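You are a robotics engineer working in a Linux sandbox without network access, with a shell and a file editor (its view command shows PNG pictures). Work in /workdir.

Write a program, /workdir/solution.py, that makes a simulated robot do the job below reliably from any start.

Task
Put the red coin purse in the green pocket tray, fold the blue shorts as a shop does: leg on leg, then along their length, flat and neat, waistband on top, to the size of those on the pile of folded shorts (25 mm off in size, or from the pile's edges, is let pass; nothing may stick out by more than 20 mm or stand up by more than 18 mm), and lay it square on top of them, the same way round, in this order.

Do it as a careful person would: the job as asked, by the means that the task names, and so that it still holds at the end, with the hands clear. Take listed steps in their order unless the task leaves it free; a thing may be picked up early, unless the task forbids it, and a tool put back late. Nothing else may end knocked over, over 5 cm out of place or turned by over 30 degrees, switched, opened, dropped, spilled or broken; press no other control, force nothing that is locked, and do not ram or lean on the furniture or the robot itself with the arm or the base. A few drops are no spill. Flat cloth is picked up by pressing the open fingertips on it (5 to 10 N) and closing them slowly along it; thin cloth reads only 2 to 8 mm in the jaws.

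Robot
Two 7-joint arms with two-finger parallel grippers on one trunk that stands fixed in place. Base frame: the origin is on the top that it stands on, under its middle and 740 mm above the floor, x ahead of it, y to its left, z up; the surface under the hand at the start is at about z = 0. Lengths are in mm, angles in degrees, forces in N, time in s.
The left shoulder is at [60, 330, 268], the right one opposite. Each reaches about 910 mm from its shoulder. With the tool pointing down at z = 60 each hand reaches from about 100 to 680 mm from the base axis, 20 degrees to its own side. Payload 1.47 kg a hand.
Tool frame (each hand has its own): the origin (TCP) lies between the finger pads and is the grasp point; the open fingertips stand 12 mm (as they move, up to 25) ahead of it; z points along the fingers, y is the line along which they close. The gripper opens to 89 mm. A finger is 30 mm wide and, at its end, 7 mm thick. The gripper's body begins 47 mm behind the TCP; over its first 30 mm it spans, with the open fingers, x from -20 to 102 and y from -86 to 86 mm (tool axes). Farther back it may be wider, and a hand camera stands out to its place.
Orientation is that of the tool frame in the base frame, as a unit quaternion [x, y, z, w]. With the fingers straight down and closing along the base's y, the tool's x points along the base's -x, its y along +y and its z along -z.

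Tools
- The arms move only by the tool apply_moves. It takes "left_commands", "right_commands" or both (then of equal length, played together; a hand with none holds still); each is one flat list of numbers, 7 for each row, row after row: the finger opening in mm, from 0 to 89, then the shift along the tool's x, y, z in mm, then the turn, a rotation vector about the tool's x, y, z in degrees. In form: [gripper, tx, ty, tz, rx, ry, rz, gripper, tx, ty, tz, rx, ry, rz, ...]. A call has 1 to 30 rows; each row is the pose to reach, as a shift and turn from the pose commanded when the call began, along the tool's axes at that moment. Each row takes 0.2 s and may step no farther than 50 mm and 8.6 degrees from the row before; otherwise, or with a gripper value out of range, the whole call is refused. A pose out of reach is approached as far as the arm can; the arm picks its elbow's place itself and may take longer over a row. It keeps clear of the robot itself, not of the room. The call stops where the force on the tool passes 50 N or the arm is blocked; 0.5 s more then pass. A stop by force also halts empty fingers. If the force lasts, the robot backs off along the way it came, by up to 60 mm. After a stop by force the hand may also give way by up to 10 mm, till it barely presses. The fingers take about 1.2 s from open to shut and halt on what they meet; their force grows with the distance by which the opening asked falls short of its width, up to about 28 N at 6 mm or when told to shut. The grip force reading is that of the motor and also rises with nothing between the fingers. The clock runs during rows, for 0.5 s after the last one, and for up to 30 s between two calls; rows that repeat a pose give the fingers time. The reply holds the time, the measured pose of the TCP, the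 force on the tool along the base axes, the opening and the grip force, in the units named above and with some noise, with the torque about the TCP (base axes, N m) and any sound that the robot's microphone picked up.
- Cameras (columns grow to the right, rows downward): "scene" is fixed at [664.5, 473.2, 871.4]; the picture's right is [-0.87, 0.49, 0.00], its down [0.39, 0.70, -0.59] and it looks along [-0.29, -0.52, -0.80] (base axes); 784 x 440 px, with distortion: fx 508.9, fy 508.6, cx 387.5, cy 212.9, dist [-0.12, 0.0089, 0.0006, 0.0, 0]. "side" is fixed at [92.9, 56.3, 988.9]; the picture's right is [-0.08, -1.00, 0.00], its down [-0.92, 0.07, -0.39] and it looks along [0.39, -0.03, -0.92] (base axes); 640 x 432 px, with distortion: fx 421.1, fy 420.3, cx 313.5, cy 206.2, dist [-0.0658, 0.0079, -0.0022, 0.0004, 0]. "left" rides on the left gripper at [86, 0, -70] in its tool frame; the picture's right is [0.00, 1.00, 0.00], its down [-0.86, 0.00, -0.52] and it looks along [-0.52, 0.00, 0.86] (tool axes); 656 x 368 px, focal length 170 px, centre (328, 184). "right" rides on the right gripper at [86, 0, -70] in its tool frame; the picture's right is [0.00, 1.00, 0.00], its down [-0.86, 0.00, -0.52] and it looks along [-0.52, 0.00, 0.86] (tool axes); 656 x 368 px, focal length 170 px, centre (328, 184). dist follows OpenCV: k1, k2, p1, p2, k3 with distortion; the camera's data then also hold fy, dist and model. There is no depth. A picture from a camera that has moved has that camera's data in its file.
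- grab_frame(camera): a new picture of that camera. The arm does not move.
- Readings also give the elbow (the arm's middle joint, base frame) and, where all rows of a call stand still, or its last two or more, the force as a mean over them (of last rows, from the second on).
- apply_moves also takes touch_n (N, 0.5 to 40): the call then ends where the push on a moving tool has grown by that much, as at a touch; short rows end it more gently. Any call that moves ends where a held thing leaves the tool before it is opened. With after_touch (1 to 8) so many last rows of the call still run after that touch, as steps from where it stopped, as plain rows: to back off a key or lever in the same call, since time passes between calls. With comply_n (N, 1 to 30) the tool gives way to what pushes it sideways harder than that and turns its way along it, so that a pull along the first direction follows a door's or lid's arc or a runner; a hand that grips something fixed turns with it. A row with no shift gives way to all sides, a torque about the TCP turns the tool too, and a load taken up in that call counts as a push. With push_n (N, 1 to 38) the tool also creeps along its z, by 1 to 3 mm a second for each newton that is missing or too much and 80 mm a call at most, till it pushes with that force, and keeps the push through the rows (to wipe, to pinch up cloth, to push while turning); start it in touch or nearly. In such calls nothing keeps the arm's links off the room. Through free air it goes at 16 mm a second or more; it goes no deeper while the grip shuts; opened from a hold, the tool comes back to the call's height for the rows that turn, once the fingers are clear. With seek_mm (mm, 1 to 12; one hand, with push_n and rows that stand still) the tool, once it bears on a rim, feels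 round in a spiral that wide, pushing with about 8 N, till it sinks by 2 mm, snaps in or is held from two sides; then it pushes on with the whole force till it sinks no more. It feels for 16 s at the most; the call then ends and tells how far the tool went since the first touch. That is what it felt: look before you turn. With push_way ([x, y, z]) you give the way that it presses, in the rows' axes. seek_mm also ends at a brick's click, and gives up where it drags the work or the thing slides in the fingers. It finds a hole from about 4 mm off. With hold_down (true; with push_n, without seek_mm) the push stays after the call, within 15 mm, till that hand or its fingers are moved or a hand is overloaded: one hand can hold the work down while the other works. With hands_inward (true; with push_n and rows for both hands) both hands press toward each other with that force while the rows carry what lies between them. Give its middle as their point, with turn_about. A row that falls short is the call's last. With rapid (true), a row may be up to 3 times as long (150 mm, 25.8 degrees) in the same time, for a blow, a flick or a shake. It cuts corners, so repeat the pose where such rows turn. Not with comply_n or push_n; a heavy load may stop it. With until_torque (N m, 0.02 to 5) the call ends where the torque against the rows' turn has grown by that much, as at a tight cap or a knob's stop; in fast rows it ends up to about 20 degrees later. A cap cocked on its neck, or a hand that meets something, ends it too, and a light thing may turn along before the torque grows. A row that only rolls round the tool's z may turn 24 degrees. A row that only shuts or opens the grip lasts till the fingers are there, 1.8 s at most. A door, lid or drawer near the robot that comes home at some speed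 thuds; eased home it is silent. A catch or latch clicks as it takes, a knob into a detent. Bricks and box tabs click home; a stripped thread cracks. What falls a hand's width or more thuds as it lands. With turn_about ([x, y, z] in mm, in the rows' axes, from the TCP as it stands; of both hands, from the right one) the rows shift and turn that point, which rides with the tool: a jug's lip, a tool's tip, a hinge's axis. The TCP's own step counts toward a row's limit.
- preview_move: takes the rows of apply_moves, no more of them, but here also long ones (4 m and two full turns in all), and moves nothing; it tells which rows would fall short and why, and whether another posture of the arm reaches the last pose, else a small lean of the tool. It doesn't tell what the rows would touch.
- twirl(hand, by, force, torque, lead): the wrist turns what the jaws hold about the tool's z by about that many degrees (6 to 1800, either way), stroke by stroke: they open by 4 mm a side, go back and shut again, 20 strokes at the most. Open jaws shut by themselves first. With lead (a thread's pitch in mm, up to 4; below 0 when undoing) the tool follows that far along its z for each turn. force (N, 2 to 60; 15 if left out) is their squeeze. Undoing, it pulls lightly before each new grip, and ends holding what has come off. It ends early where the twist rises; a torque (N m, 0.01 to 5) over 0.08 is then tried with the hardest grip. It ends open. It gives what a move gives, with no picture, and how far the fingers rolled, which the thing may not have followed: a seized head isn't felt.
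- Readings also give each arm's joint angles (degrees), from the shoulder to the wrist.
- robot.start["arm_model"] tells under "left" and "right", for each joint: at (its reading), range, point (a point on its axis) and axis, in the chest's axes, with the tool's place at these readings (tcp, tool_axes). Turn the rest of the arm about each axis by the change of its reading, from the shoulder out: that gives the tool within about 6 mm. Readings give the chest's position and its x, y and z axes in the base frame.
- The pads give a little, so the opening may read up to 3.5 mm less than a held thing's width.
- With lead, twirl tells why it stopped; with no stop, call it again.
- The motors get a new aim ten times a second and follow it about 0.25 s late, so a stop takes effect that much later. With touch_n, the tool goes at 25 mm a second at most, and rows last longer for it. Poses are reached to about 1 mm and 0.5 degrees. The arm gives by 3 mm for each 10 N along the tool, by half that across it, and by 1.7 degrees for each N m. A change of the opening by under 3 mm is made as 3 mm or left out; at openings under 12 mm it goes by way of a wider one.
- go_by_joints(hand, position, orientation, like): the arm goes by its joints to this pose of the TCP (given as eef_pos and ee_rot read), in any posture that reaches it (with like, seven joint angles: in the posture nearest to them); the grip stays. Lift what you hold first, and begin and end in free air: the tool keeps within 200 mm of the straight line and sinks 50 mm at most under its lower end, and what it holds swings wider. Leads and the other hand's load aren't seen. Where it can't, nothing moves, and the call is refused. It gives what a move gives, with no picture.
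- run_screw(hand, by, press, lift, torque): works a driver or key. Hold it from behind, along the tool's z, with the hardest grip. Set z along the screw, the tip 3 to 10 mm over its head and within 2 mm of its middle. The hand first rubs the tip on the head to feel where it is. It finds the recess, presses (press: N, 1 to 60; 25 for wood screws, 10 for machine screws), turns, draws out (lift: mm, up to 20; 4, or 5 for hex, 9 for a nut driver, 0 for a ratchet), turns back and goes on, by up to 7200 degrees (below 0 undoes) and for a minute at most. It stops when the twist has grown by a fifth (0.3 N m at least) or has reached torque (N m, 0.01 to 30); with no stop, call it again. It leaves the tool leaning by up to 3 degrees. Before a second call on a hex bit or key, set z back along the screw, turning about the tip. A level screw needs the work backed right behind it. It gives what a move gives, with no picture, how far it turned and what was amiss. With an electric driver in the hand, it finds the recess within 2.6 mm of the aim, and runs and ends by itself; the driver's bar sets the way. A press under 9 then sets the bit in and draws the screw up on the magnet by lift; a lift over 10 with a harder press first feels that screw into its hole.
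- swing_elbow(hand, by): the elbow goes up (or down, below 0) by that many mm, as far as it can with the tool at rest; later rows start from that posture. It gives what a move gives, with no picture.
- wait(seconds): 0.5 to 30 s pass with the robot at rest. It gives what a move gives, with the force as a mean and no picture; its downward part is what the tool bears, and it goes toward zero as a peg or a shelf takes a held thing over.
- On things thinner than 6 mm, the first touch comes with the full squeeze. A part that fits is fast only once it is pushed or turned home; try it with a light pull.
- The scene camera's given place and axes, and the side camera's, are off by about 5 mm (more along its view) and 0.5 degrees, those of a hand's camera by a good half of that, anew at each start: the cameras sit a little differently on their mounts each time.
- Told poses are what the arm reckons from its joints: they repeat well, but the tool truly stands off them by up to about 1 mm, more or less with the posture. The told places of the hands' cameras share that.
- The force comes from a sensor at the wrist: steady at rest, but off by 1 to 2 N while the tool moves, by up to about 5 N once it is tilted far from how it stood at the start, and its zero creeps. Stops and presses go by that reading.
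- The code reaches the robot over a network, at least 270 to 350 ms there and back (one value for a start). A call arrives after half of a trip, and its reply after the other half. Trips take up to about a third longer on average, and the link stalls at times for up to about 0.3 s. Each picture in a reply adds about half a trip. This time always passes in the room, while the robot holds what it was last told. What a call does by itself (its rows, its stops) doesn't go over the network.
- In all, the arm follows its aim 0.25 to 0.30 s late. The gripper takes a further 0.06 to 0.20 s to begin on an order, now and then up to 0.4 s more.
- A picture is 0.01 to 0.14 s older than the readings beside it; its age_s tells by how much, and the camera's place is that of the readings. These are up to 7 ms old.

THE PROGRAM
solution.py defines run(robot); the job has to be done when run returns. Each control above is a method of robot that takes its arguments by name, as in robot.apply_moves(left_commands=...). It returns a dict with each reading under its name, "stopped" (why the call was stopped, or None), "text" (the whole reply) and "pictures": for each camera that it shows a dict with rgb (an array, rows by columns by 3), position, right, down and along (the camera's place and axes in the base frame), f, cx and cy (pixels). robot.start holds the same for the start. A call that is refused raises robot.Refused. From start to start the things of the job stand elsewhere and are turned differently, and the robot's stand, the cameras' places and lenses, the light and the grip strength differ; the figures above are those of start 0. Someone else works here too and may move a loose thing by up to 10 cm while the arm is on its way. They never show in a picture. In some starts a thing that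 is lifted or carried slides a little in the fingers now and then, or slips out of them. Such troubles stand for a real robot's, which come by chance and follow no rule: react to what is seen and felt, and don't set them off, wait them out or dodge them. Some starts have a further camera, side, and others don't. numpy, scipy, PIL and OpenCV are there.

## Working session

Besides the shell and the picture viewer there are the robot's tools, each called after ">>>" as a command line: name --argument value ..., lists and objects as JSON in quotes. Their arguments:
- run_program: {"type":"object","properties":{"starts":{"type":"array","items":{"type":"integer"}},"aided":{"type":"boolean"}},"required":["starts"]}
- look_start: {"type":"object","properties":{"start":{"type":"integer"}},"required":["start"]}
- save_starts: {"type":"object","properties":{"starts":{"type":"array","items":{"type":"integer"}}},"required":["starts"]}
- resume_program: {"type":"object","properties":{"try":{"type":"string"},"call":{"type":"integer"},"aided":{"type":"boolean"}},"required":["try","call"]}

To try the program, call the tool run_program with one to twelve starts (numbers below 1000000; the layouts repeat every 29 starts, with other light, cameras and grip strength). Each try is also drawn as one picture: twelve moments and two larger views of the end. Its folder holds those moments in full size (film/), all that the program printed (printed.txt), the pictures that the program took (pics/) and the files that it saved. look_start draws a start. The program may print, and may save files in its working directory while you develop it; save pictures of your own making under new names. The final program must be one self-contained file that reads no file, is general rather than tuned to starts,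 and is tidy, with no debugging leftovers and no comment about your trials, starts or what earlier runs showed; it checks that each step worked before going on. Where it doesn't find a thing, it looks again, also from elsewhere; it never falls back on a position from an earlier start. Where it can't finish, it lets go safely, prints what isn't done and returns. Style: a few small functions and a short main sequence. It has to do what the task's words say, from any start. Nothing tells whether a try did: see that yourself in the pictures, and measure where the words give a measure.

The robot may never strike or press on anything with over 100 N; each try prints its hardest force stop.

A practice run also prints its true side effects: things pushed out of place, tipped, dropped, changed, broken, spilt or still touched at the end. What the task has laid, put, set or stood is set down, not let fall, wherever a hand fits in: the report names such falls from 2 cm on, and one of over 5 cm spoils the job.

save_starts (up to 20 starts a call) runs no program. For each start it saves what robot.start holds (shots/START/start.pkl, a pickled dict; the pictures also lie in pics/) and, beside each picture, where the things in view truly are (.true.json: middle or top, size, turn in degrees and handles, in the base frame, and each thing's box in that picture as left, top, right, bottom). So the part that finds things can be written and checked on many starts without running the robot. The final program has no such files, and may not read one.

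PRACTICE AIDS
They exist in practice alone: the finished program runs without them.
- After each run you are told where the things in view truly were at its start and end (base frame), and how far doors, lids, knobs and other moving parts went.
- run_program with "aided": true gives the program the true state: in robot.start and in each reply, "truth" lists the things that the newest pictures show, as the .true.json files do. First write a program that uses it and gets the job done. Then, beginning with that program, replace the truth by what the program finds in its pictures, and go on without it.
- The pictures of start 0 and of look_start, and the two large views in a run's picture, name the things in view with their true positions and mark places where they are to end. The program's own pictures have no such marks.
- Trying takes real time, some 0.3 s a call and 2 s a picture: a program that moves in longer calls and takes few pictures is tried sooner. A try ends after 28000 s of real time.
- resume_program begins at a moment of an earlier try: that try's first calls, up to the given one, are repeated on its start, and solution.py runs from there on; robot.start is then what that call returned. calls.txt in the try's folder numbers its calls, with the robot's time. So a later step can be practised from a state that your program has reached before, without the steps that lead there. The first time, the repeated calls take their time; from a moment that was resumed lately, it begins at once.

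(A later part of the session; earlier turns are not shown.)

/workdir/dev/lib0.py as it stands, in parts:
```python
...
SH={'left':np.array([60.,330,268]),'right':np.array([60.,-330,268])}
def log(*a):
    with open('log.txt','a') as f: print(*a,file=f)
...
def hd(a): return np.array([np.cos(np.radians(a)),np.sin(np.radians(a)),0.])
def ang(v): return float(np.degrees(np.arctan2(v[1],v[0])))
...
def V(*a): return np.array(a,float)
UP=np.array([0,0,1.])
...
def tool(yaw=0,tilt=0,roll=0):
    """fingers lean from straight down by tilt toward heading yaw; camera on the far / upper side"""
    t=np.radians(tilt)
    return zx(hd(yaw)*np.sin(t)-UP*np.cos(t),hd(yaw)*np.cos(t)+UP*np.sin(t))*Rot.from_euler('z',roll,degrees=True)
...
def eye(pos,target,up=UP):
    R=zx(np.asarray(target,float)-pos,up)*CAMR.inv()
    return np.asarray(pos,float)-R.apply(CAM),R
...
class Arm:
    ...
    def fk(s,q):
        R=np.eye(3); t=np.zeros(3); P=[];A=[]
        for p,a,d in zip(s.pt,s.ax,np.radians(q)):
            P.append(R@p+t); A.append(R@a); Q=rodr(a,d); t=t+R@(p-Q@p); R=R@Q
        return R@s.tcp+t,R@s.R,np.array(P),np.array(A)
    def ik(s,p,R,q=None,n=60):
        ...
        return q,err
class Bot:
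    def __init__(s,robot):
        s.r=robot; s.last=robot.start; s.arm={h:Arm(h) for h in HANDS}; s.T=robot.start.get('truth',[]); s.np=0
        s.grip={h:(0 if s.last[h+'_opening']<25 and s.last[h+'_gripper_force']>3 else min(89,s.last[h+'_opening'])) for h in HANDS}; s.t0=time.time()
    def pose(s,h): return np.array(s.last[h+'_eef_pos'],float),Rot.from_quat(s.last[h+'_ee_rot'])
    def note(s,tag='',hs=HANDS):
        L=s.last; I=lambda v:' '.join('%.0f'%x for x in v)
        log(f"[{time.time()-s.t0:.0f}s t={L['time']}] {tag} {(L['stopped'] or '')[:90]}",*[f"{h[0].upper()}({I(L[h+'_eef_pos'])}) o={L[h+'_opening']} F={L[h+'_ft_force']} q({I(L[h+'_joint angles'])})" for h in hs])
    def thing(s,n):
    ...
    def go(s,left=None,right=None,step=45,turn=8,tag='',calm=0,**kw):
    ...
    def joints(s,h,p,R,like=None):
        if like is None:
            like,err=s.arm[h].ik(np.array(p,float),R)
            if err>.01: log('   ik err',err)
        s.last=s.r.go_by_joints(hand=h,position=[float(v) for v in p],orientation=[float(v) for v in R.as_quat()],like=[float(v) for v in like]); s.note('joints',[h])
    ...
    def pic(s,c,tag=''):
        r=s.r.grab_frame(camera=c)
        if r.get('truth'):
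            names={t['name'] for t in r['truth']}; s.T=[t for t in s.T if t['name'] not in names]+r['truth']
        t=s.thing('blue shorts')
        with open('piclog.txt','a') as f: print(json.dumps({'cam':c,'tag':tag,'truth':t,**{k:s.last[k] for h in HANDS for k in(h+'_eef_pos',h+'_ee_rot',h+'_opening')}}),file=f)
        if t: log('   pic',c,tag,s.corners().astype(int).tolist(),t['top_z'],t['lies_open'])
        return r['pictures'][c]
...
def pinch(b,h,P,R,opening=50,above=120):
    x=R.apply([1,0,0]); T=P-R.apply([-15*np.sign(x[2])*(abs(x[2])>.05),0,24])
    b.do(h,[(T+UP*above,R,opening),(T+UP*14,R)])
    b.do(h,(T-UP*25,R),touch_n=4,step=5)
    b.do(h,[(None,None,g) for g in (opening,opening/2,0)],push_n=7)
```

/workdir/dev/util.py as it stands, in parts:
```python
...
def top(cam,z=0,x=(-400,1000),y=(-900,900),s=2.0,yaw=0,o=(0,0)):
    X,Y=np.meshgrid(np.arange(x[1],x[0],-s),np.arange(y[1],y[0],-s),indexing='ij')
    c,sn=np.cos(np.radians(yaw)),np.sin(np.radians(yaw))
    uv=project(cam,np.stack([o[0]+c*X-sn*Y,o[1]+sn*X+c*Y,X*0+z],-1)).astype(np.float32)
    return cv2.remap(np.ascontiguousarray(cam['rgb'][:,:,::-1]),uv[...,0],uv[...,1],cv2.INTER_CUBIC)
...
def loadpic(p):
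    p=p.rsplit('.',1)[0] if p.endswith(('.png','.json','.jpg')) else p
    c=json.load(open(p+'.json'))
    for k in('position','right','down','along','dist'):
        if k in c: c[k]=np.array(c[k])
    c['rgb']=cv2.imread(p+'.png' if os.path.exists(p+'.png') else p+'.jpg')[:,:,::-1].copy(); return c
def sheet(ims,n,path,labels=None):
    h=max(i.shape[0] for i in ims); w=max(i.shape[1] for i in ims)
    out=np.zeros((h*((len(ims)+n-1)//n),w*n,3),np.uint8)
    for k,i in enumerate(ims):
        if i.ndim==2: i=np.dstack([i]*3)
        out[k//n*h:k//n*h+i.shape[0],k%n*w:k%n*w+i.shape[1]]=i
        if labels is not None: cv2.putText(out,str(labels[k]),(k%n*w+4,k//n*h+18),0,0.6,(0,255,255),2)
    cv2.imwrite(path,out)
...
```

View /workdir/dev/a.png

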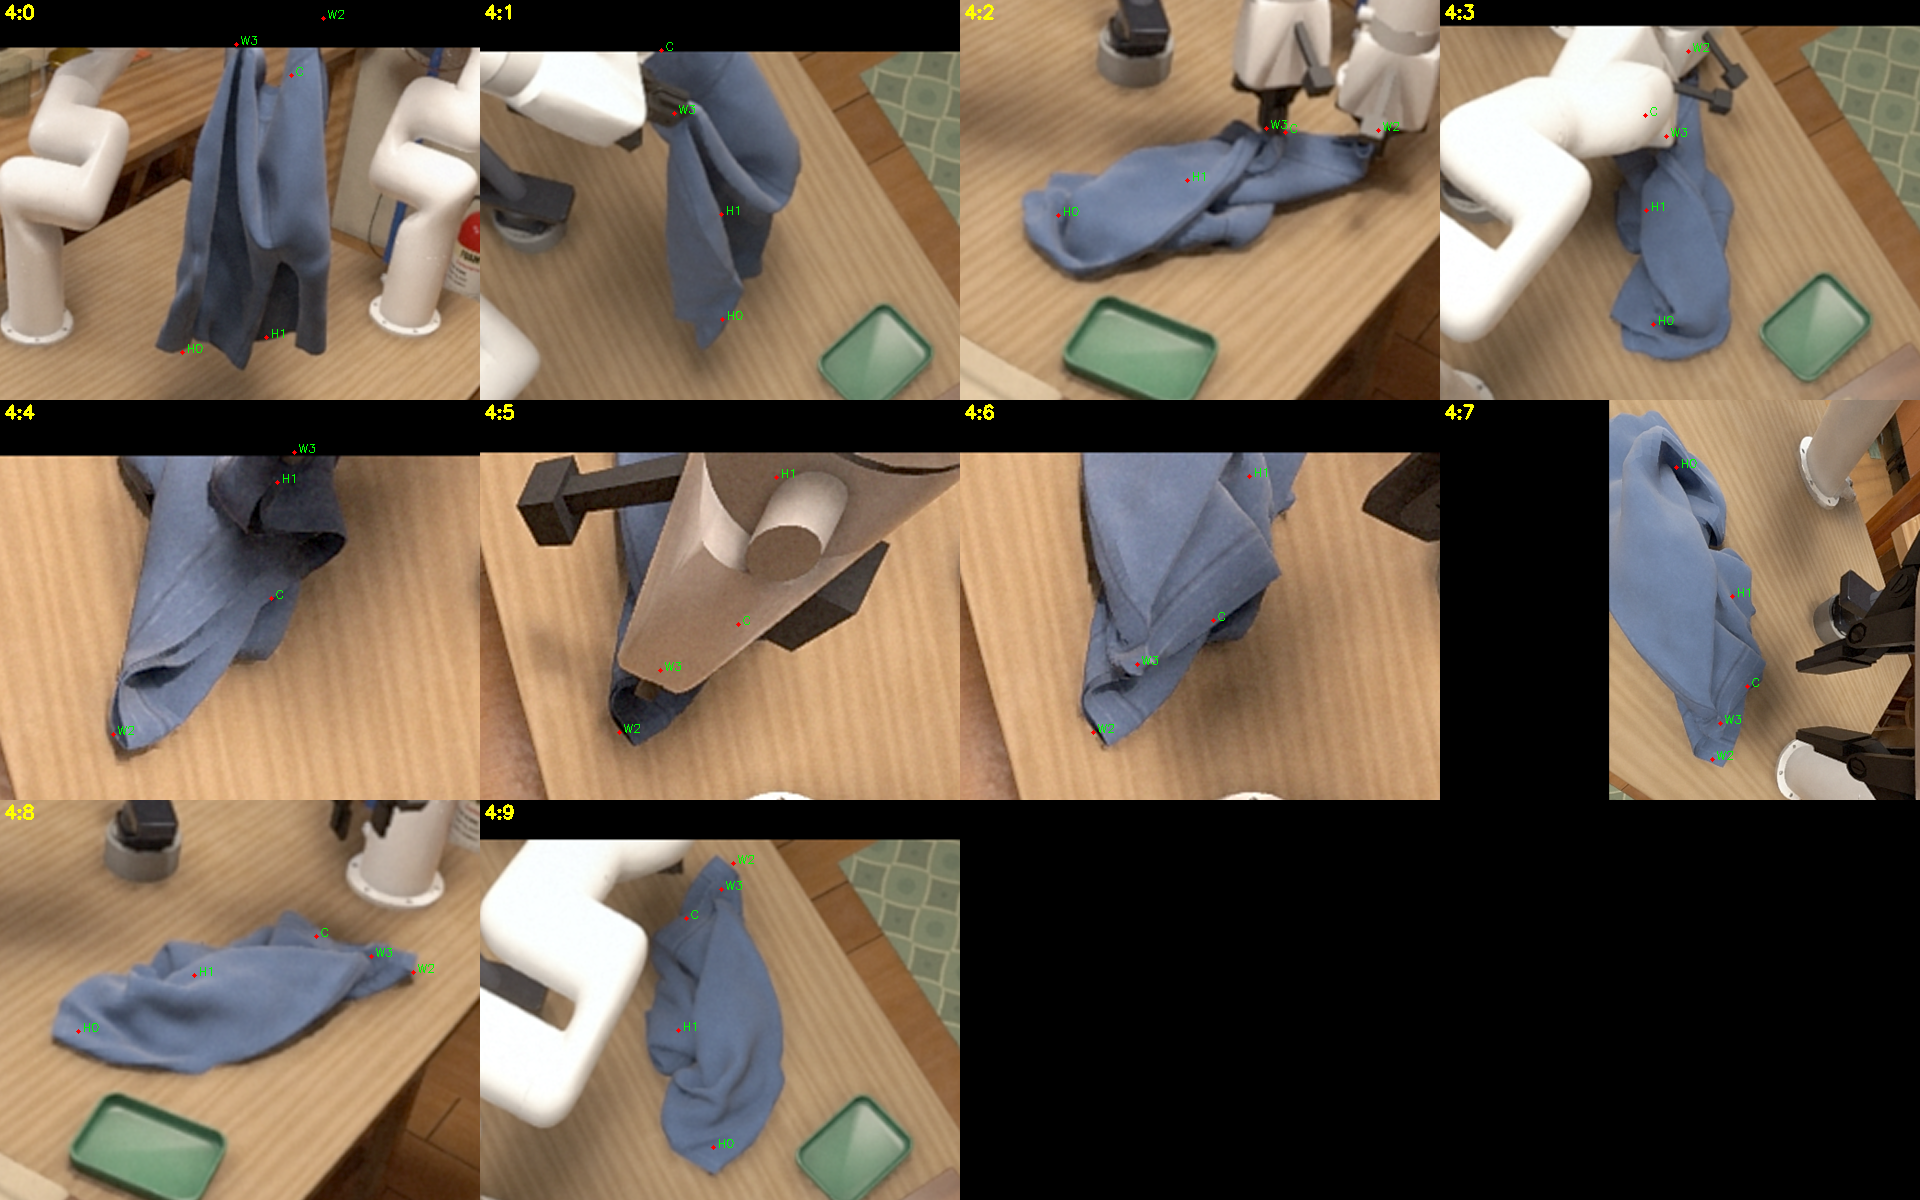

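```bash
cd /workdir/dev; cat > e9.py <<'E'
def run(robot):
    b=Bot(robot)
    def see(): b.pic('scene'); b.pic('side')
    def both(x,z,f): return (V(x,166,z),tool(-90-25*f,25*(1-f))),(V(x,-166,z),tool(90+45*f,45*(1-f)))
    def way(*P,**kw):
        E=[both(*p) for p in P]; b.go(left=[e[0] for e in E],right=[e[1] for e in E],**kw)
    way((520,520,0),(490,270,0),(260,50,1),(220,38,1),step=30,calm=3)
    see()
    b.go(left=[(None,None,50),(V(215,166,120),None),(V(200,330,260),tool(-70,30))])
    b.pic('left')
    b.go(right=[(None,None,50),(V(215,-166,120),None),(V(220,-250,260),tool(70,30))])
    b.pic('left'); b.pic('right'); see()
E
cat lib0.py e9.py > ../solution.py
```

```text
(no output)
```

>>> resume_program --try "runs/006_start4" --call 23 --aided true

```text
start 4: the program ran to its end; ended at 65 s after 10 calls; force stops 0; side effects: none; picture: runs/011_start4/film.png
truly, at the start (base frame, mm): red coin purse middle [362.0, -324.0, 10.0], turned 133.0 degrees; din dish top [521.0, -79.0, 4.0], turned 148.0 degrees; blue shorts middle [415.0, -639.0, 34.0], its own corners (two of the hem, then the upper outer ends) [[443.0, -676.0, 1.0], [520.0, -571.0, 1.0], [440.0, -505.0, 5.0], [324.0, -600.0, 2.0]], the middle of its top edge [448.0, -568.0, 1.0], 18% lying open; green pocket tray middle [521.0, -79.0, 11.0], turned 148.0 degrees; folded beige shorts middle [664.0, -282.0, 30.0], turned 49.0 degrees; folded grey shorts middle [685.0, -285.0, 14.0], turned 47.0 degrees; linen board middle [669.0, -280.0, 3.0], turned 48.0 degrees
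truly, at the end (base frame, mm): red coin purse middle [362.0, -324.0, 10.0], turned 133.0 degrees; din dish top [521.0, -79.0, 4.0], turned 148.0 degrees; blue shorts middle [393.0, 20.0, -2.0], its own corners (two of the hem, then the upper outer ends) [[563.0, -160.0, 22.0], [497.0, 186.0, -203.0], [193.0, 152.0, 32.0], [222.0, -171.0, 15.0]], the middle of its top edge [198.0, 10.0, 2.0], 61% lying open; green pocket tray middle [521.0, -79.0, 11.0], turned 148.0 degrees
```

```bash
cd /workdir/dev; cat ../runs/011_start4/log.txt; tail -12 ../runs/011_start4/calls.txt | cut -c1-80; python3 w.py 011 4 480x400 4 :
```

```text
[30s t=53.5]   L(225 162 41) o=3.1 F=[1.0, -13.6, 0.2] q(65 -25 -28 176 -25 27 -54) R(222 -161 41) o=3.1 F=[0.3, 13.5, 0.1] q(20 -27 38 176 35 30 -111)
   pic scene  [[563, -160, 22], [500, 175, -208], [230, 171, 55], [233, -171, 19], [209, 25, 26]] 69.0 0.59
   pic side  [[563, -160, 22], [504, 179, -208], [230, 171, 55], [233, -171, 19], [209, 25, 26]] 69.0 0.59
[55s t=58.4]  stopped in row 9 (left hand): the arm was blocked (arm near the robot's body); the command L(204 272 209) o=49.6 F=[-0.4, -0.6, -0.3] q(35 -97 -29 172 -16 90 -54)
   pic left  [[563, -160, 22], [503, 186, -199], [193, 152, 32], [231, -177, 17], [199, 9, 2]] 69.0 0.61
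[68s t=63.0]   R(219 -250 259) o=50.3 F=[0.0, -0.8, -0.9] q(-10 -84 -5 168 25 91 -79)
   pic left  [[563, -160, 22], [497, 186, -203], [193, 152, 32], [222, -171, 15], [198, 10, 2]] 68.0 0.61
   pic right  [[563, -160, 22], [497, 186, -203], [193, 152, 32], [222, -171, 15], [198, 10, 2]] 68.0 0.61
   pic scene  [[563, -160, 22], [497, 186, -203], [193, 152, 32], [222, -171, 15], [198, 10, 2]] 68.0 0.61
   pic side  [[563, -160, 22], [497, 186, -203], [193, 152, 32], [222, -171, 15], [198, 10, 2]] 68.0 0.61
22 44.0 s grab_frame
23 46.8 s apply_moves
24 53.5 s apply_moves
25 53.8 s grab_frame
26 54.4 s grab_frame
27 58.4 s apply_moves
28 58.8 s grab_frame
29 63.0 s apply_moves
30 63.4 s grab_frame
31 63.9 s grab_frame
32 64.4 s grab_frame
33 64.9 s grab_frame
```

View /workdir/dev/a.png

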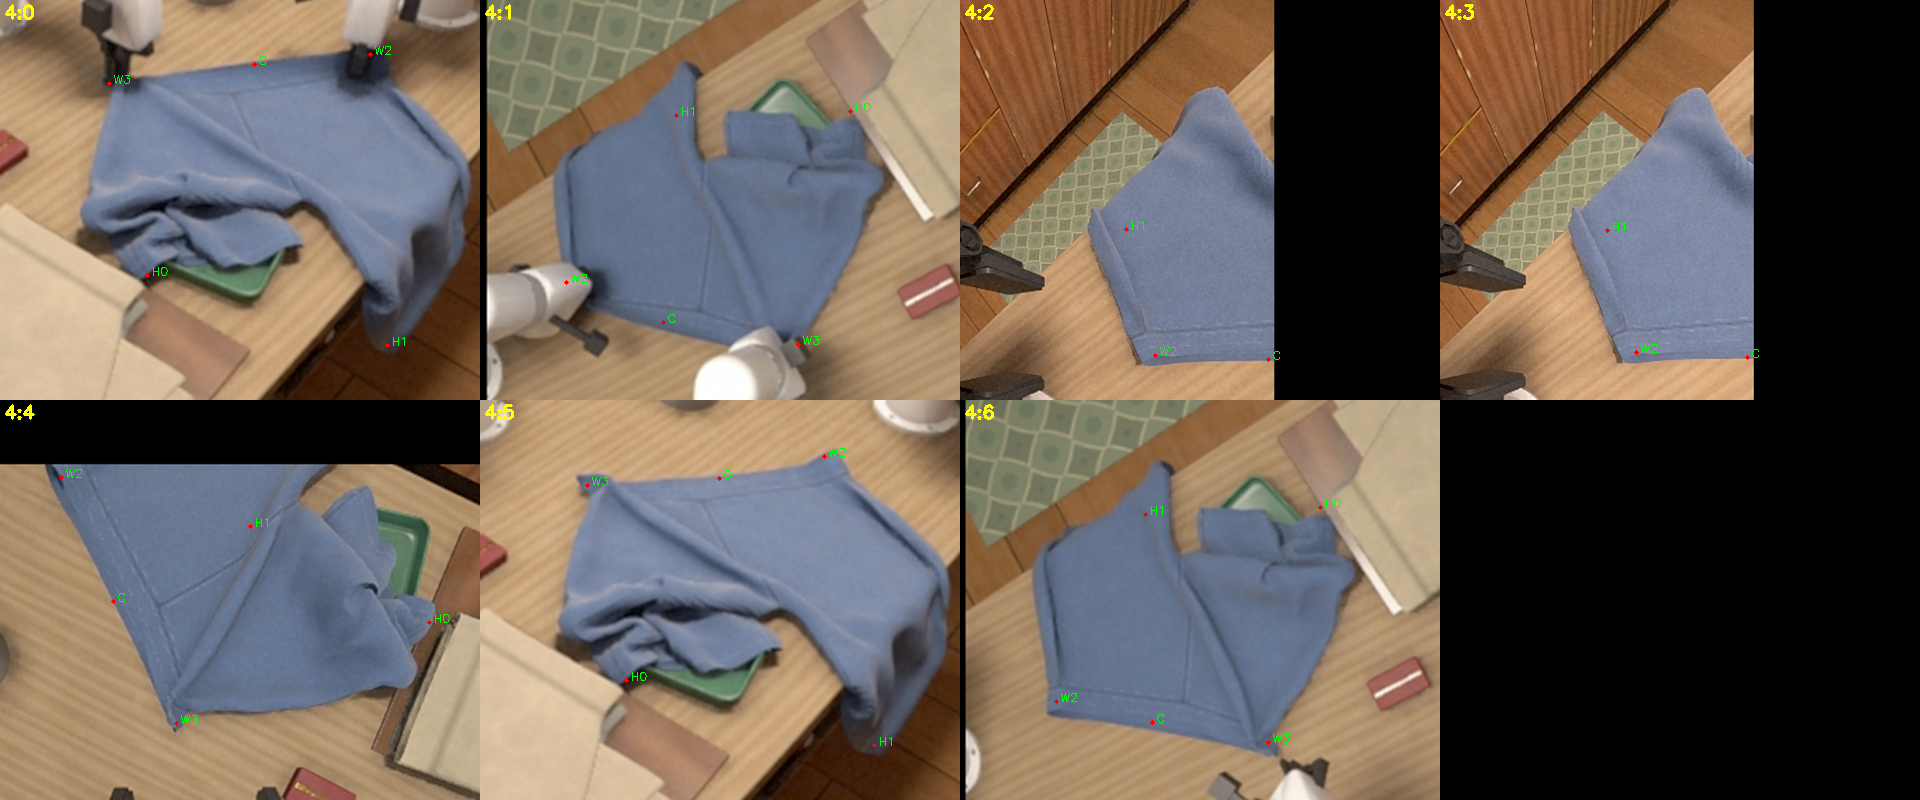

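```bash
cd /workdir/dev; ls ../runs/011_start4/pics/*.png | tail -7; cat > t.py <<'E'
from util import *
fs=sorted(glob.glob('../runs/011_start4/pics/*.png'))[-4:]
ims=[top(loadpic(f),3,(150,420),(-260,280),0.6) for f in fs]
sheet(ims,2,'a.png')
E
python3 t.py
```

```text
../runs/011_start4/pics/036_scene.png
../runs/011_start4/pics/037_side.png
../runs/011_start4/pics/039_left.png
../runs/011_start4/pics/042_left.png
../runs/011_start4/pics/043_right.png
../runs/011_start4/pics/044_scene.png
../runs/011_start4/pics/045_side.png
```

View /workdir/dev/a.png

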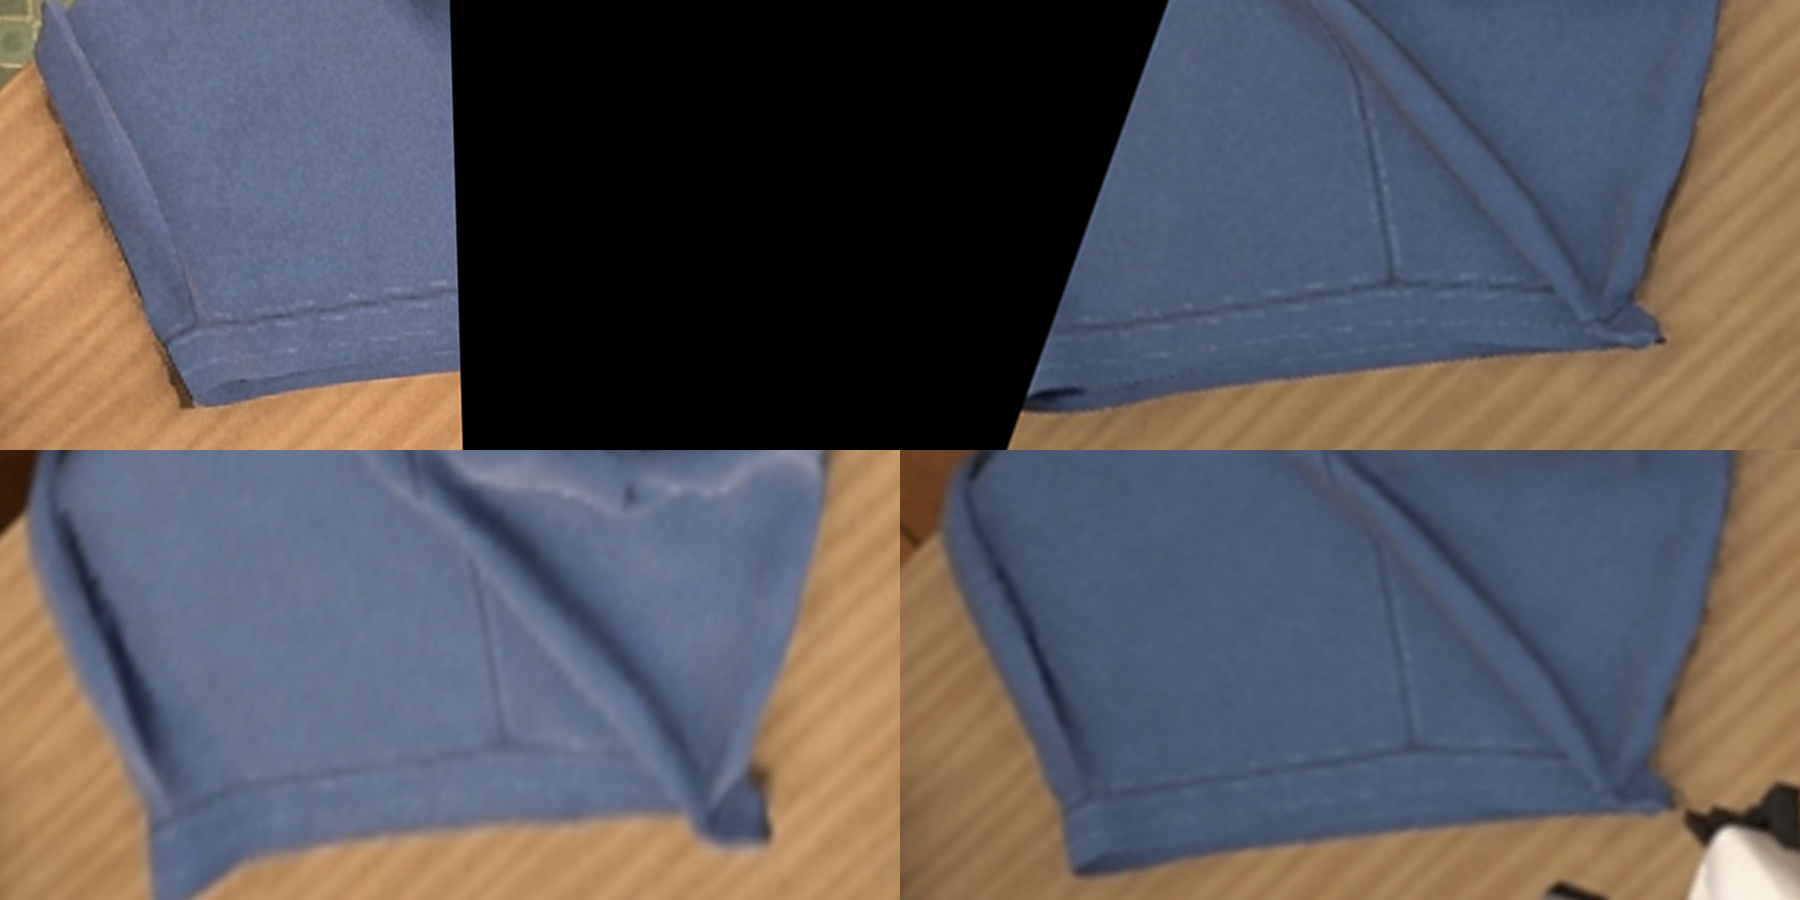

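```bash
cd /workdir/dev; cat > e10.py <<'E'
def run(robot):
    b=Bot(robot)
    def see(): b.pic('scene'); b.pic('left')
    b.joints('left',*eye(V(330,300,330),V(260,0,250)))
    P=V(212,-3,0); R=tool(0,0)
    pinch(b,'right',P,R,60,80)
    b.pic('right'); see()
    b.go(right=[(V(230,-3,200),None)])
    see()
    b.go(right=[(V(330,-50,540),tool(0,40))],calm=5)
    see()
    b.go(left=eye(V(150,220,520),V(330,-50,380)))
    b.pic('left')
E
cat lib0.py e10.py > ../solution.py
cat > r.sh <<'E'
#!/bin/bash
# r.sh ncols WxH : log + sheet of the newest run
cd /workdir/dev; r=$(ls ../runs | tail -1); cut -c1-${3:-230} ../runs/$r/log.txt | awk '!(/pic/ && $0 ~ /scene|side/)'; tail -1 ../runs/$r/calls.txt; python3 w.py ${r%%_*} ${1:-5} ${2:-380x380} ${r##*start} :
E
chmod +x r.sh
```

```text
(no output)
```

>>> resume_program --try "runs/011_start4" --call 33 --aided true

```text
start 4: the program ran to its end; ended at 89 s after 15 calls; force stops 0; side effects: din shorts is still touched; picture: runs/012_start4/film.png
truly, at the start (base frame, mm): red coin purse middle [362.0, -324.0, 10.0], turned 133.0 degrees; din dish top [521.0, -79.0, 4.0], turned 148.0 degrees; blue shorts middle [415.0, -639.0, 34.0], its own corners (two of the hem, then the upper outer ends) [[443.0, -676.0, 1.0], [520.0, -571.0, 1.0], [440.0, -505.0, 5.0], [324.0, -600.0, 2.0]], the middle of its top edge [448.0, -568.0, 1.0], 18% lying open; green pocket tray middle [521.0, -79.0, 11.0], turned 148.0 degrees; folded beige shorts middle [664.0, -282.0, 30.0], turned 49.0 degrees; folded grey shorts middle [685.0, -285.0, 14.0], turned 47.0 degrees; linen board middle [669.0, -280.0, 3.0], turned 48.0 degrees
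truly, at the end (base frame, mm): red coin purse middle [362.0, -324.0, 10.0], turned 133.0 degrees; din dish top [521.0, -79.0, 4.0], turned 148.0 degrees; blue shorts middle [375.0, -44.0, 301.0], its own corners (two of the hem, then the upper outer ends) [[446.0, -82.0, 38.0], [335.0, 22.0, 36.0], [314.0, -73.0, 403.0], [350.0, -101.0, 386.0]], the middle of its top edge [328.0, -48.0, 522.0], 12% lying open
```

```bash
/workdir/dev/r.sh 4 440x400
```

```text
[2s t=68.9] joints  L(309 211 268) o=49.6 F=[0.4, -0.6, -0.8] q(24 16 -50 145 62 130 -164)
[4s t=72.5]   R(212 -2 39) o=59.2 F=[0.3, 0.4, 0.3] q(-25 -64 92 144 76 69 14)
[8s t=74.7]  stopped in row 5 (right hand): the force on the tool changed by as much as was asked; the  R(214 -3 24) o=59.5 F=[-0.4, -0.8, 2.4] q(-28 -49 98 146 69 53 17)
[19s t=77.6]   R(214 -1 28) o=6.1 F=[1.1, 0.9, 7.0] q(-27 -49 97 146 69 53 17)
   pic right  [[563, -160, 22], [490, 198, -197], [191, 131, 32], [211, -153, 14], [200, 1, 15]] 68.0 0.6
   pic left  [[563, -160, 22], [490, 199, -197], [190, 130, 32], [211, -153, 14], [200, 1, 15]] 68.0 0.6
[40s t=80.9]   R(230 -4 197) o=5.4 F=[0.8, 0.2, -1.6] q(-15 -50 64 137 46 76 24)
   pic left  [[563, -163, 22], [466, 237, -161], [192, 41, 47], [193, -12, 28], [216, -2, 184]] 196.0 0.51
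[58s t=85.5]   R(330 -49 540) o=5.1 F=[1.1, -0.7, -3.0] q(-23 -54 40 105 22 80 19)
   pic left  [[460, -85, 40], [353, 29, 36], [316, -68, 400], [350, -97, 385], [328, -48, 522]] 552.0 0.13
[68s t=88.0]   L(264 188 338) o=49.6 F=[0.1, -0.4, -0.5] q(3 -45 -41 174 65 96 -129)
   off 131.2 ["left hand out of reach, approached as far as the arm can: row 3 (row 3: the arm would meet the robot's body; short by 23.0 mm and 5.0 degrees)", 'stops so far: 1']
   pic left  [[420, -97, 36], [320, 24, 37], [307, -74, 406], [343, -101, 388], [328, -48, 522]] 552.0 0.12
48 88.4 s grab_frame
```

View /workdir/dev/a.png

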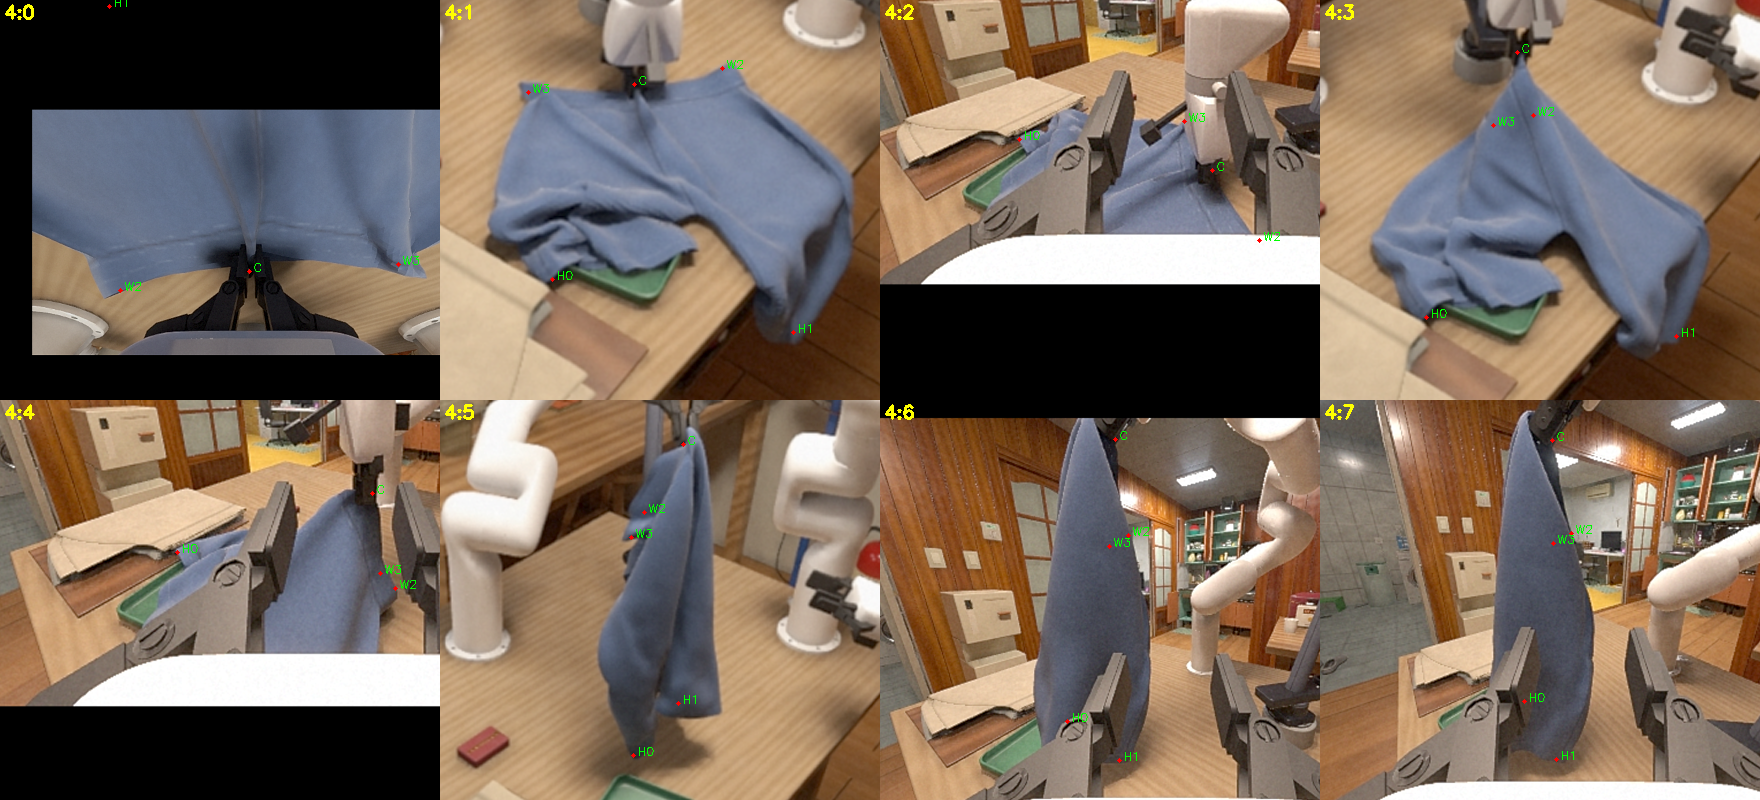

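```bash
cd /workdir/dev; cat > e11.py <<'E'
def run(robot):
    b=Bot(robot)
    def see(): b.pic('scene'); b.pic('left')
    d=-25; C=V(380,-20,0)
    b.joints('left',C-hd(d-15)*110+UP*150,tool(d-15,75))
    b.go(right=[(C+hd(d)*200+UP*520,tool(d,40)),(C+hd(d)*190+UP*260,tool(d,10)),(C+UP*260,tool(d,0))],calm=3)
    see()
    b.go(right=[(C+UP*310,None)],calm=3)
    see()
    b.go(right=[(C+UP*360,None)],calm=3)
    see()
E
cat lib0.py e11.py > ../solution.py
```

```text
(no output)
```

>>> resume_program --try "runs/012_start4" --call 46 --aided true

```text
start 4: the program ran to its end; ended at 105 s after 10 calls; force stops 0; side effects: din shorts is still touched; picture: runs/013_start4/film.png
truly, at the start (base frame, mm): red coin purse middle [362.0, -324.0, 10.0], turned 133.0 degrees; din dish top [521.0, -79.0, 4.0], turned 148.0 degrees; blue shorts middle [415.0, -639.0, 34.0], its own corners (two of the hem, then the upper outer ends) [[443.0, -676.0, 1.0], [520.0, -571.0, 1.0], [440.0, -505.0, 5.0], [324.0, -600.0, 2.0]], the middle of its top edge [448.0, -568.0, 1.0], 18% lying open; green pocket tray middle [521.0, -79.0, 11.0], turned 148.0 degrees; folded beige shorts middle [664.0, -282.0, 30.0], turned 49.0 degrees; folded grey shorts middle [685.0, -285.0, 14.0], turned 47.0 degrees; linen board middle [669.0, -280.0, 3.0], turned 48.0 degrees
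truly, at the end (base frame, mm): red coin purse middle [362.0, -324.0, 10.0], turned 133.0 degrees; din dish top [521.0, -79.0, 4.0], turned 148.0 degrees; blue shorts middle [490.0, -67.0, 135.0], its own corners (two of the hem, then the upper outer ends) [[638.0, -136.0, 14.0], [624.0, 21.0, 7.0], [376.0, 27.0, 207.0], [338.0, -38.0, 188.0]], the middle of its top edge [369.0, -14.0, 347.0], 23% lying open; green pocket tray middle [521.0, -79.0, 11.0], turned 148.0 degrees
```

```bash
/workdir/dev/r.sh 3 600x450; tail -25 /workdir/runs/013*/calls.txt | tr '\n' ';'
```

```text
   ik err 0.20782326740402687
[21s t=93.7] joints  L(295 51 150) o=49.6 F=[-0.7, -0.4, -0.2] q(93 37 -26 176 26 -94 28)
[38s t=98.4]   R(381 -19 260) o=5.1 F=[0.8, -0.1, -1.2] q(-44 -33 73 116 32 76 43)
   pic left  [[642, -131, 8], [623, 16, 2], [369, 17, 104], [365, -52, 82], [370, -12, 247]] 259.0 0.24
[49s t=101.3]   R(380 -20 310) o=5.1 F=[0.6, -0.1, -1.4] q(-43 -32 70 109 30 83 45)
   pic left  [[642, -133, 9], [624, 17, 1], [370, 21, 155], [351, -46, 134], [369, -13, 297]] 309.0 0.24
[62s t=104.0]   R(380 -20 360) o=5.1 F=[0.5, -0.1, -2.2] q(-45 -30 68 101 28 91 46)
   pic left  [[638, -136, 14], [624, 21, 7], [377, 28, 208], [338, -37, 188], [369, -14, 347]] 359.0 0.23
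56 105.0 s grab_frame
32 64.4 s grab_frame;33 64.9 s grab_frame;34 68.4 s go_by_joints;35 72.0 s apply_moves;36 74.2 s apply_moves;37 77.3 s apply_moves;38 77.7 s grab_frame;39 78.2 s grab_frame;40 78.7 s grab_frame;41 80.7 s apply_moves;42 81.0 s grab_frame;43 81.6 s grab_frame;44 85.3 s apply_moves;45 85.6 s grab_frame;46 86.2 s grab_frame;47 93.7 s go_by_joints;48 98.4 s apply_moves;49 98.8 s grab_frame;50 99.4 s grab_frame;51 101.3 s apply_moves;52 101.6 s grab_frame;53 102.2 s grab_frame;54 104.0 s apply_moves;55 104.4 s grab_frame;56 105.0 s grab_frame;
```

View /workdir/dev/a.png

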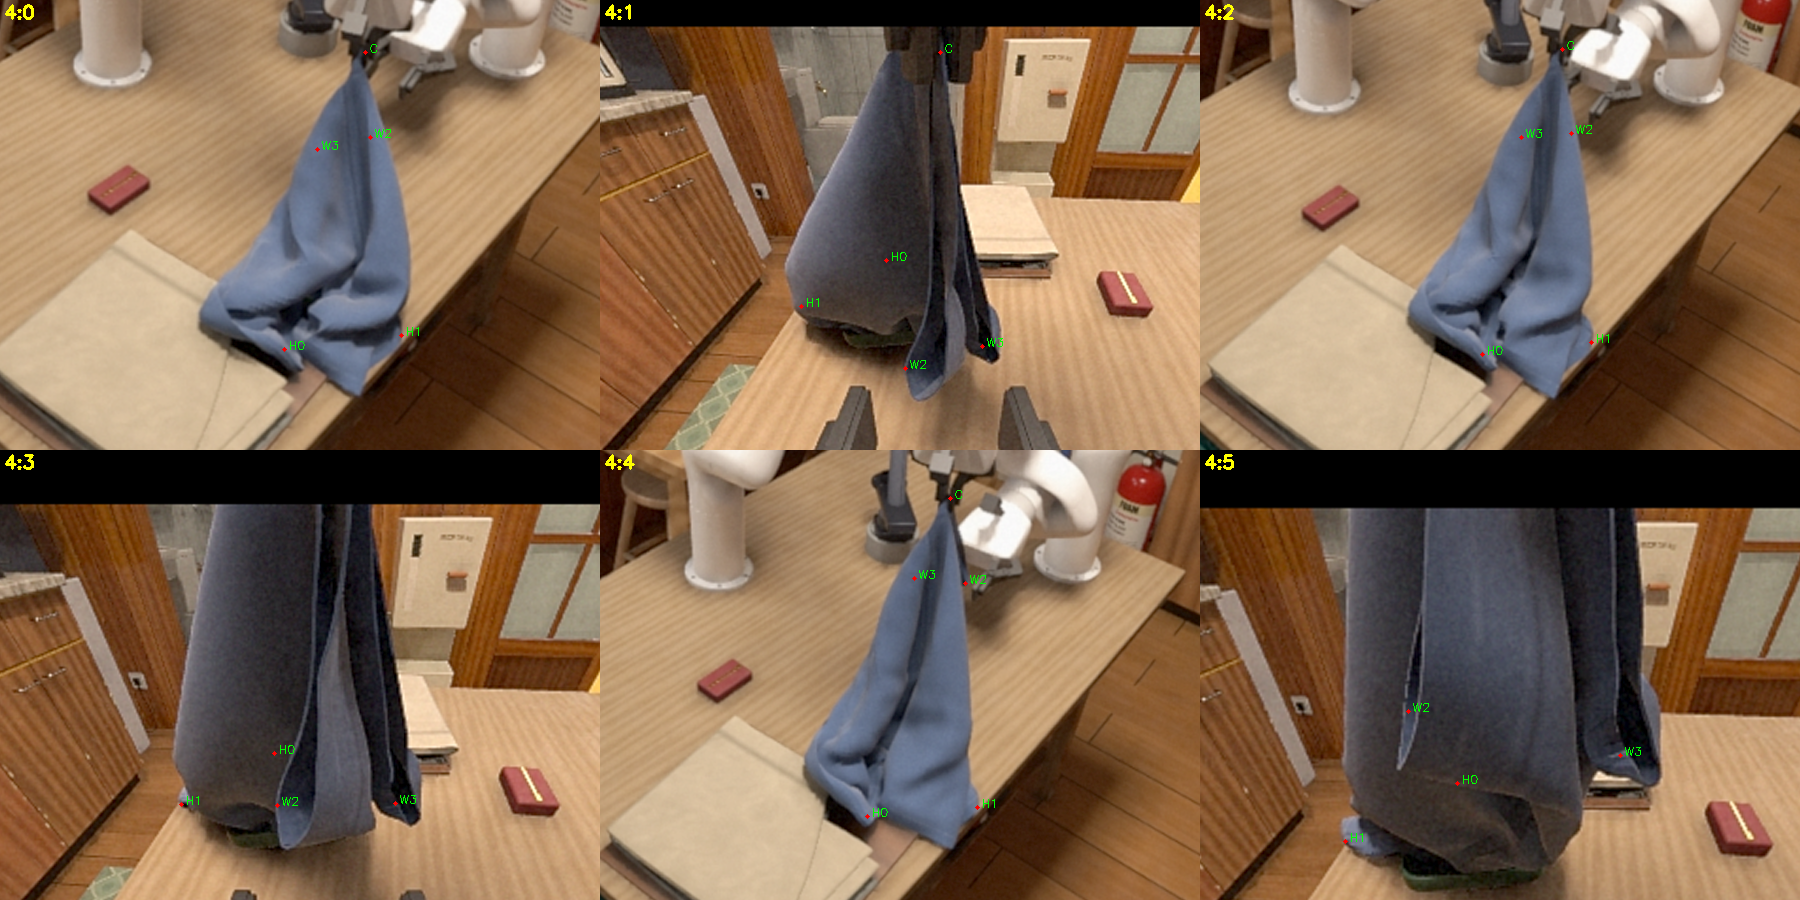

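```bash
cd /workdir/dev; python3 - <<'E'
s=open('lib0.py').read()
s=s.replace("""            like,err=s.arm[h].ik(np.array(p,float),R)
""","""            like,err=s.arm[h].best(np.array(p,float),R)
""").replace("""class Bot:""","""    def best(s,p,R):
        w=p-R.apply([0,0,247]); a=-SIDE[s.h]*ang(w-SH[s.h]); out=[]
        for q3 in(-50,0,50):
            for q5 in(-80,0,80):
                q,e=s.ik(p,R,[a-q3*.6,-30,q3,120,q5,60,0],40); P=s.fk(q)[2]
                m=np.minimum(q-s.rng[:,0],s.rng[:,1]-q).min()
                out.append((1e4*max(e,.003)-min(m,25)-.05*P[3][2]-.03*SIDE[s.h]*P[3][1],q,e))
        return min(out,key=lambda o:o[0])[1:]
class Bot:""")
open('lib0.py','w').write(s)
E
cat > e12.py <<'E'
def run(robot):
    b=Bot(robot)
    def see(): b.pic('scene'); b.pic('left')
    d=-25; C=V(380,-20,0); G=C-hd(d)*6; R=tool(d,85)
    b.go(left=(V(270,120,260),None,89))
    b.joints('left',G-hd(d)*60+UP*225,R)
    b.go(left=[(G+UP*225,R,89)]); b.pic('left')
    b.go(left=[(None,None,25),(G+UP*140,R)],step=15); b.pic('left')
    b.go(left=[(None,None,0)]); see()
    u=hd(-41); v=hd(49); H=V(440,-200,0)
    b.go(left=[(H+v*160+UP*570,tool(-41,45,-90))],right=[(H+UP*600,tool(49,55))],calm=5)
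    see(); b.pic('side'); b.pic('right')
E
cat lib0.py e12.py > ../solution.py; python3 -c "
from lib0 import *
print(tool(-41,45,-90).as_matrix().round(2))"
```

```text
[[ 0.66  0.53  0.53]
 [ 0.75 -0.46 -0.46]
 [ 0.    0.71 -0.71]]
```

```bash
cd /workdir/dev; sed -i 's/tool(-41,45,-90)/tool(-41,45,90)/' e12.py; cat lib0.py e12.py > ../solution.py
```

```text
(no output)
```

>>> resume_program --try "runs/013_start4" --call 53 --aided true

```text
start 4: the program ran to its end; ended at 131 s after 14 calls; force stops 0; side effects: din shorts is still touched; picture: runs/014_start4/film.png
truly, at the start (base frame, mm): red coin purse middle [362.0, -324.0, 10.0], turned 133.0 degrees; din dish top [521.0, -79.0, 4.0], turned 148.0 degrees; blue shorts middle [415.0, -639.0, 34.0], its own corners (two of the hem, then the upper outer ends) [[443.0, -676.0, 1.0], [520.0, -571.0, 1.0], [440.0, -505.0, 5.0], [324.0, -600.0, 2.0]], the middle of its top edge [448.0, -568.0, 1.0], 18% lying open; green pocket tray middle [521.0, -79.0, 11.0], turned 148.0 degrees; folded beige shorts middle [664.0, -282.0, 30.0], turned 49.0 degrees; folded grey shorts middle [685.0, -285.0, 14.0], turned 47.0 degrees; linen board middle [669.0, -280.0, 3.0], turned 48.0 degrees
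truly, at the end (base frame, mm): red coin purse middle [362.0, -324.0, 10.0], turned 133.0 degrees; din dish top [521.0, -78.0, 4.0], turned 148.0 degrees; blue shorts middle [520.0, -148.0, 394.0], its own corners (two of the hem, then the upper outer ends) [[514.0, -83.0, 125.0], [576.0, -173.0, 134.0], [531.0, -77.0, 585.0], [547.0, -60.0, 578.0]], the middle of its top edge [446.0, -192.0, 574.0], 10% lying open
```

```bash
/workdir/dev/r.sh 4 450x450 330
```

```text
[9s t=102.0]   L(295 52 154) o=62.9 F=[0.1, -0.4, 0.0] q(92 36 -25 176 25 -95 26)
   off 128.3 ["left hand out of reach, approached as far as the arm can: row 1 (row 1: the arm would meet the robot's body; short by 40.0 mm and 0.0 degrees)", 'stops so far: 1']
[32s t=106.5] joints  L(319 8 225) o=62.9 F=[0.1, -0.7, -0.1] q(74 -20 -1 168 -125 65 153)
[38s t=107.7]   L(376 -18 225) o=88.7 F=[-0.1, -0.6, -0.7] q(69 -10 -6 158 -135 62 157)
   pic left  [[691, -117, 11], [502, -49, 6], [387, 14, 153], [350, -37, 134], [369, -13, 296]] 308.0 0.21
[94s t=115.3]   L(373 -18 140) o=25.5 F=[0.1, -1.2, 0.3] q(70 9 -3 157 -136 74 170)
   pic left  [[691, -117, 11], [502, -49, 6], [362, 1, 148], [365, -16, 126], [369, -13, 296]] 308.0 0.2
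[149s t=121.7]   L(373 -17 140) o=6.8 F=[0.0, -1.1, 0.0] q(70 9 -3 157 -136 74 170)
   pic left  [[691, -117, 12], [502, -49, 6], [358, -7, 148], [362, -13, 128], [369, -13, 296]] 308.0 0.19
[213s t=129.0]   L(544 -79 571) o=6.8 F=[-2.4, -2.4, -0.8] q(-24 25 90 72 -40 62 -72) R(441 -200 600) o=5.1 F=[2.6, -0.1, -3.0] q(-4 -35 2 109 44 70 -53)
   pic left  [[529, -100, 124], [576, -173, 134], [531, -77, 585], [547, -60, 578], [446, -192, 574]] 617.0 0.1
   pic right  [[519, -91, 124], [575, -173, 133], [531, -77, 585], [547, -61, 578], [446, -192, 574]] 617.0 0.1
67 130.9 s grab_frame
```

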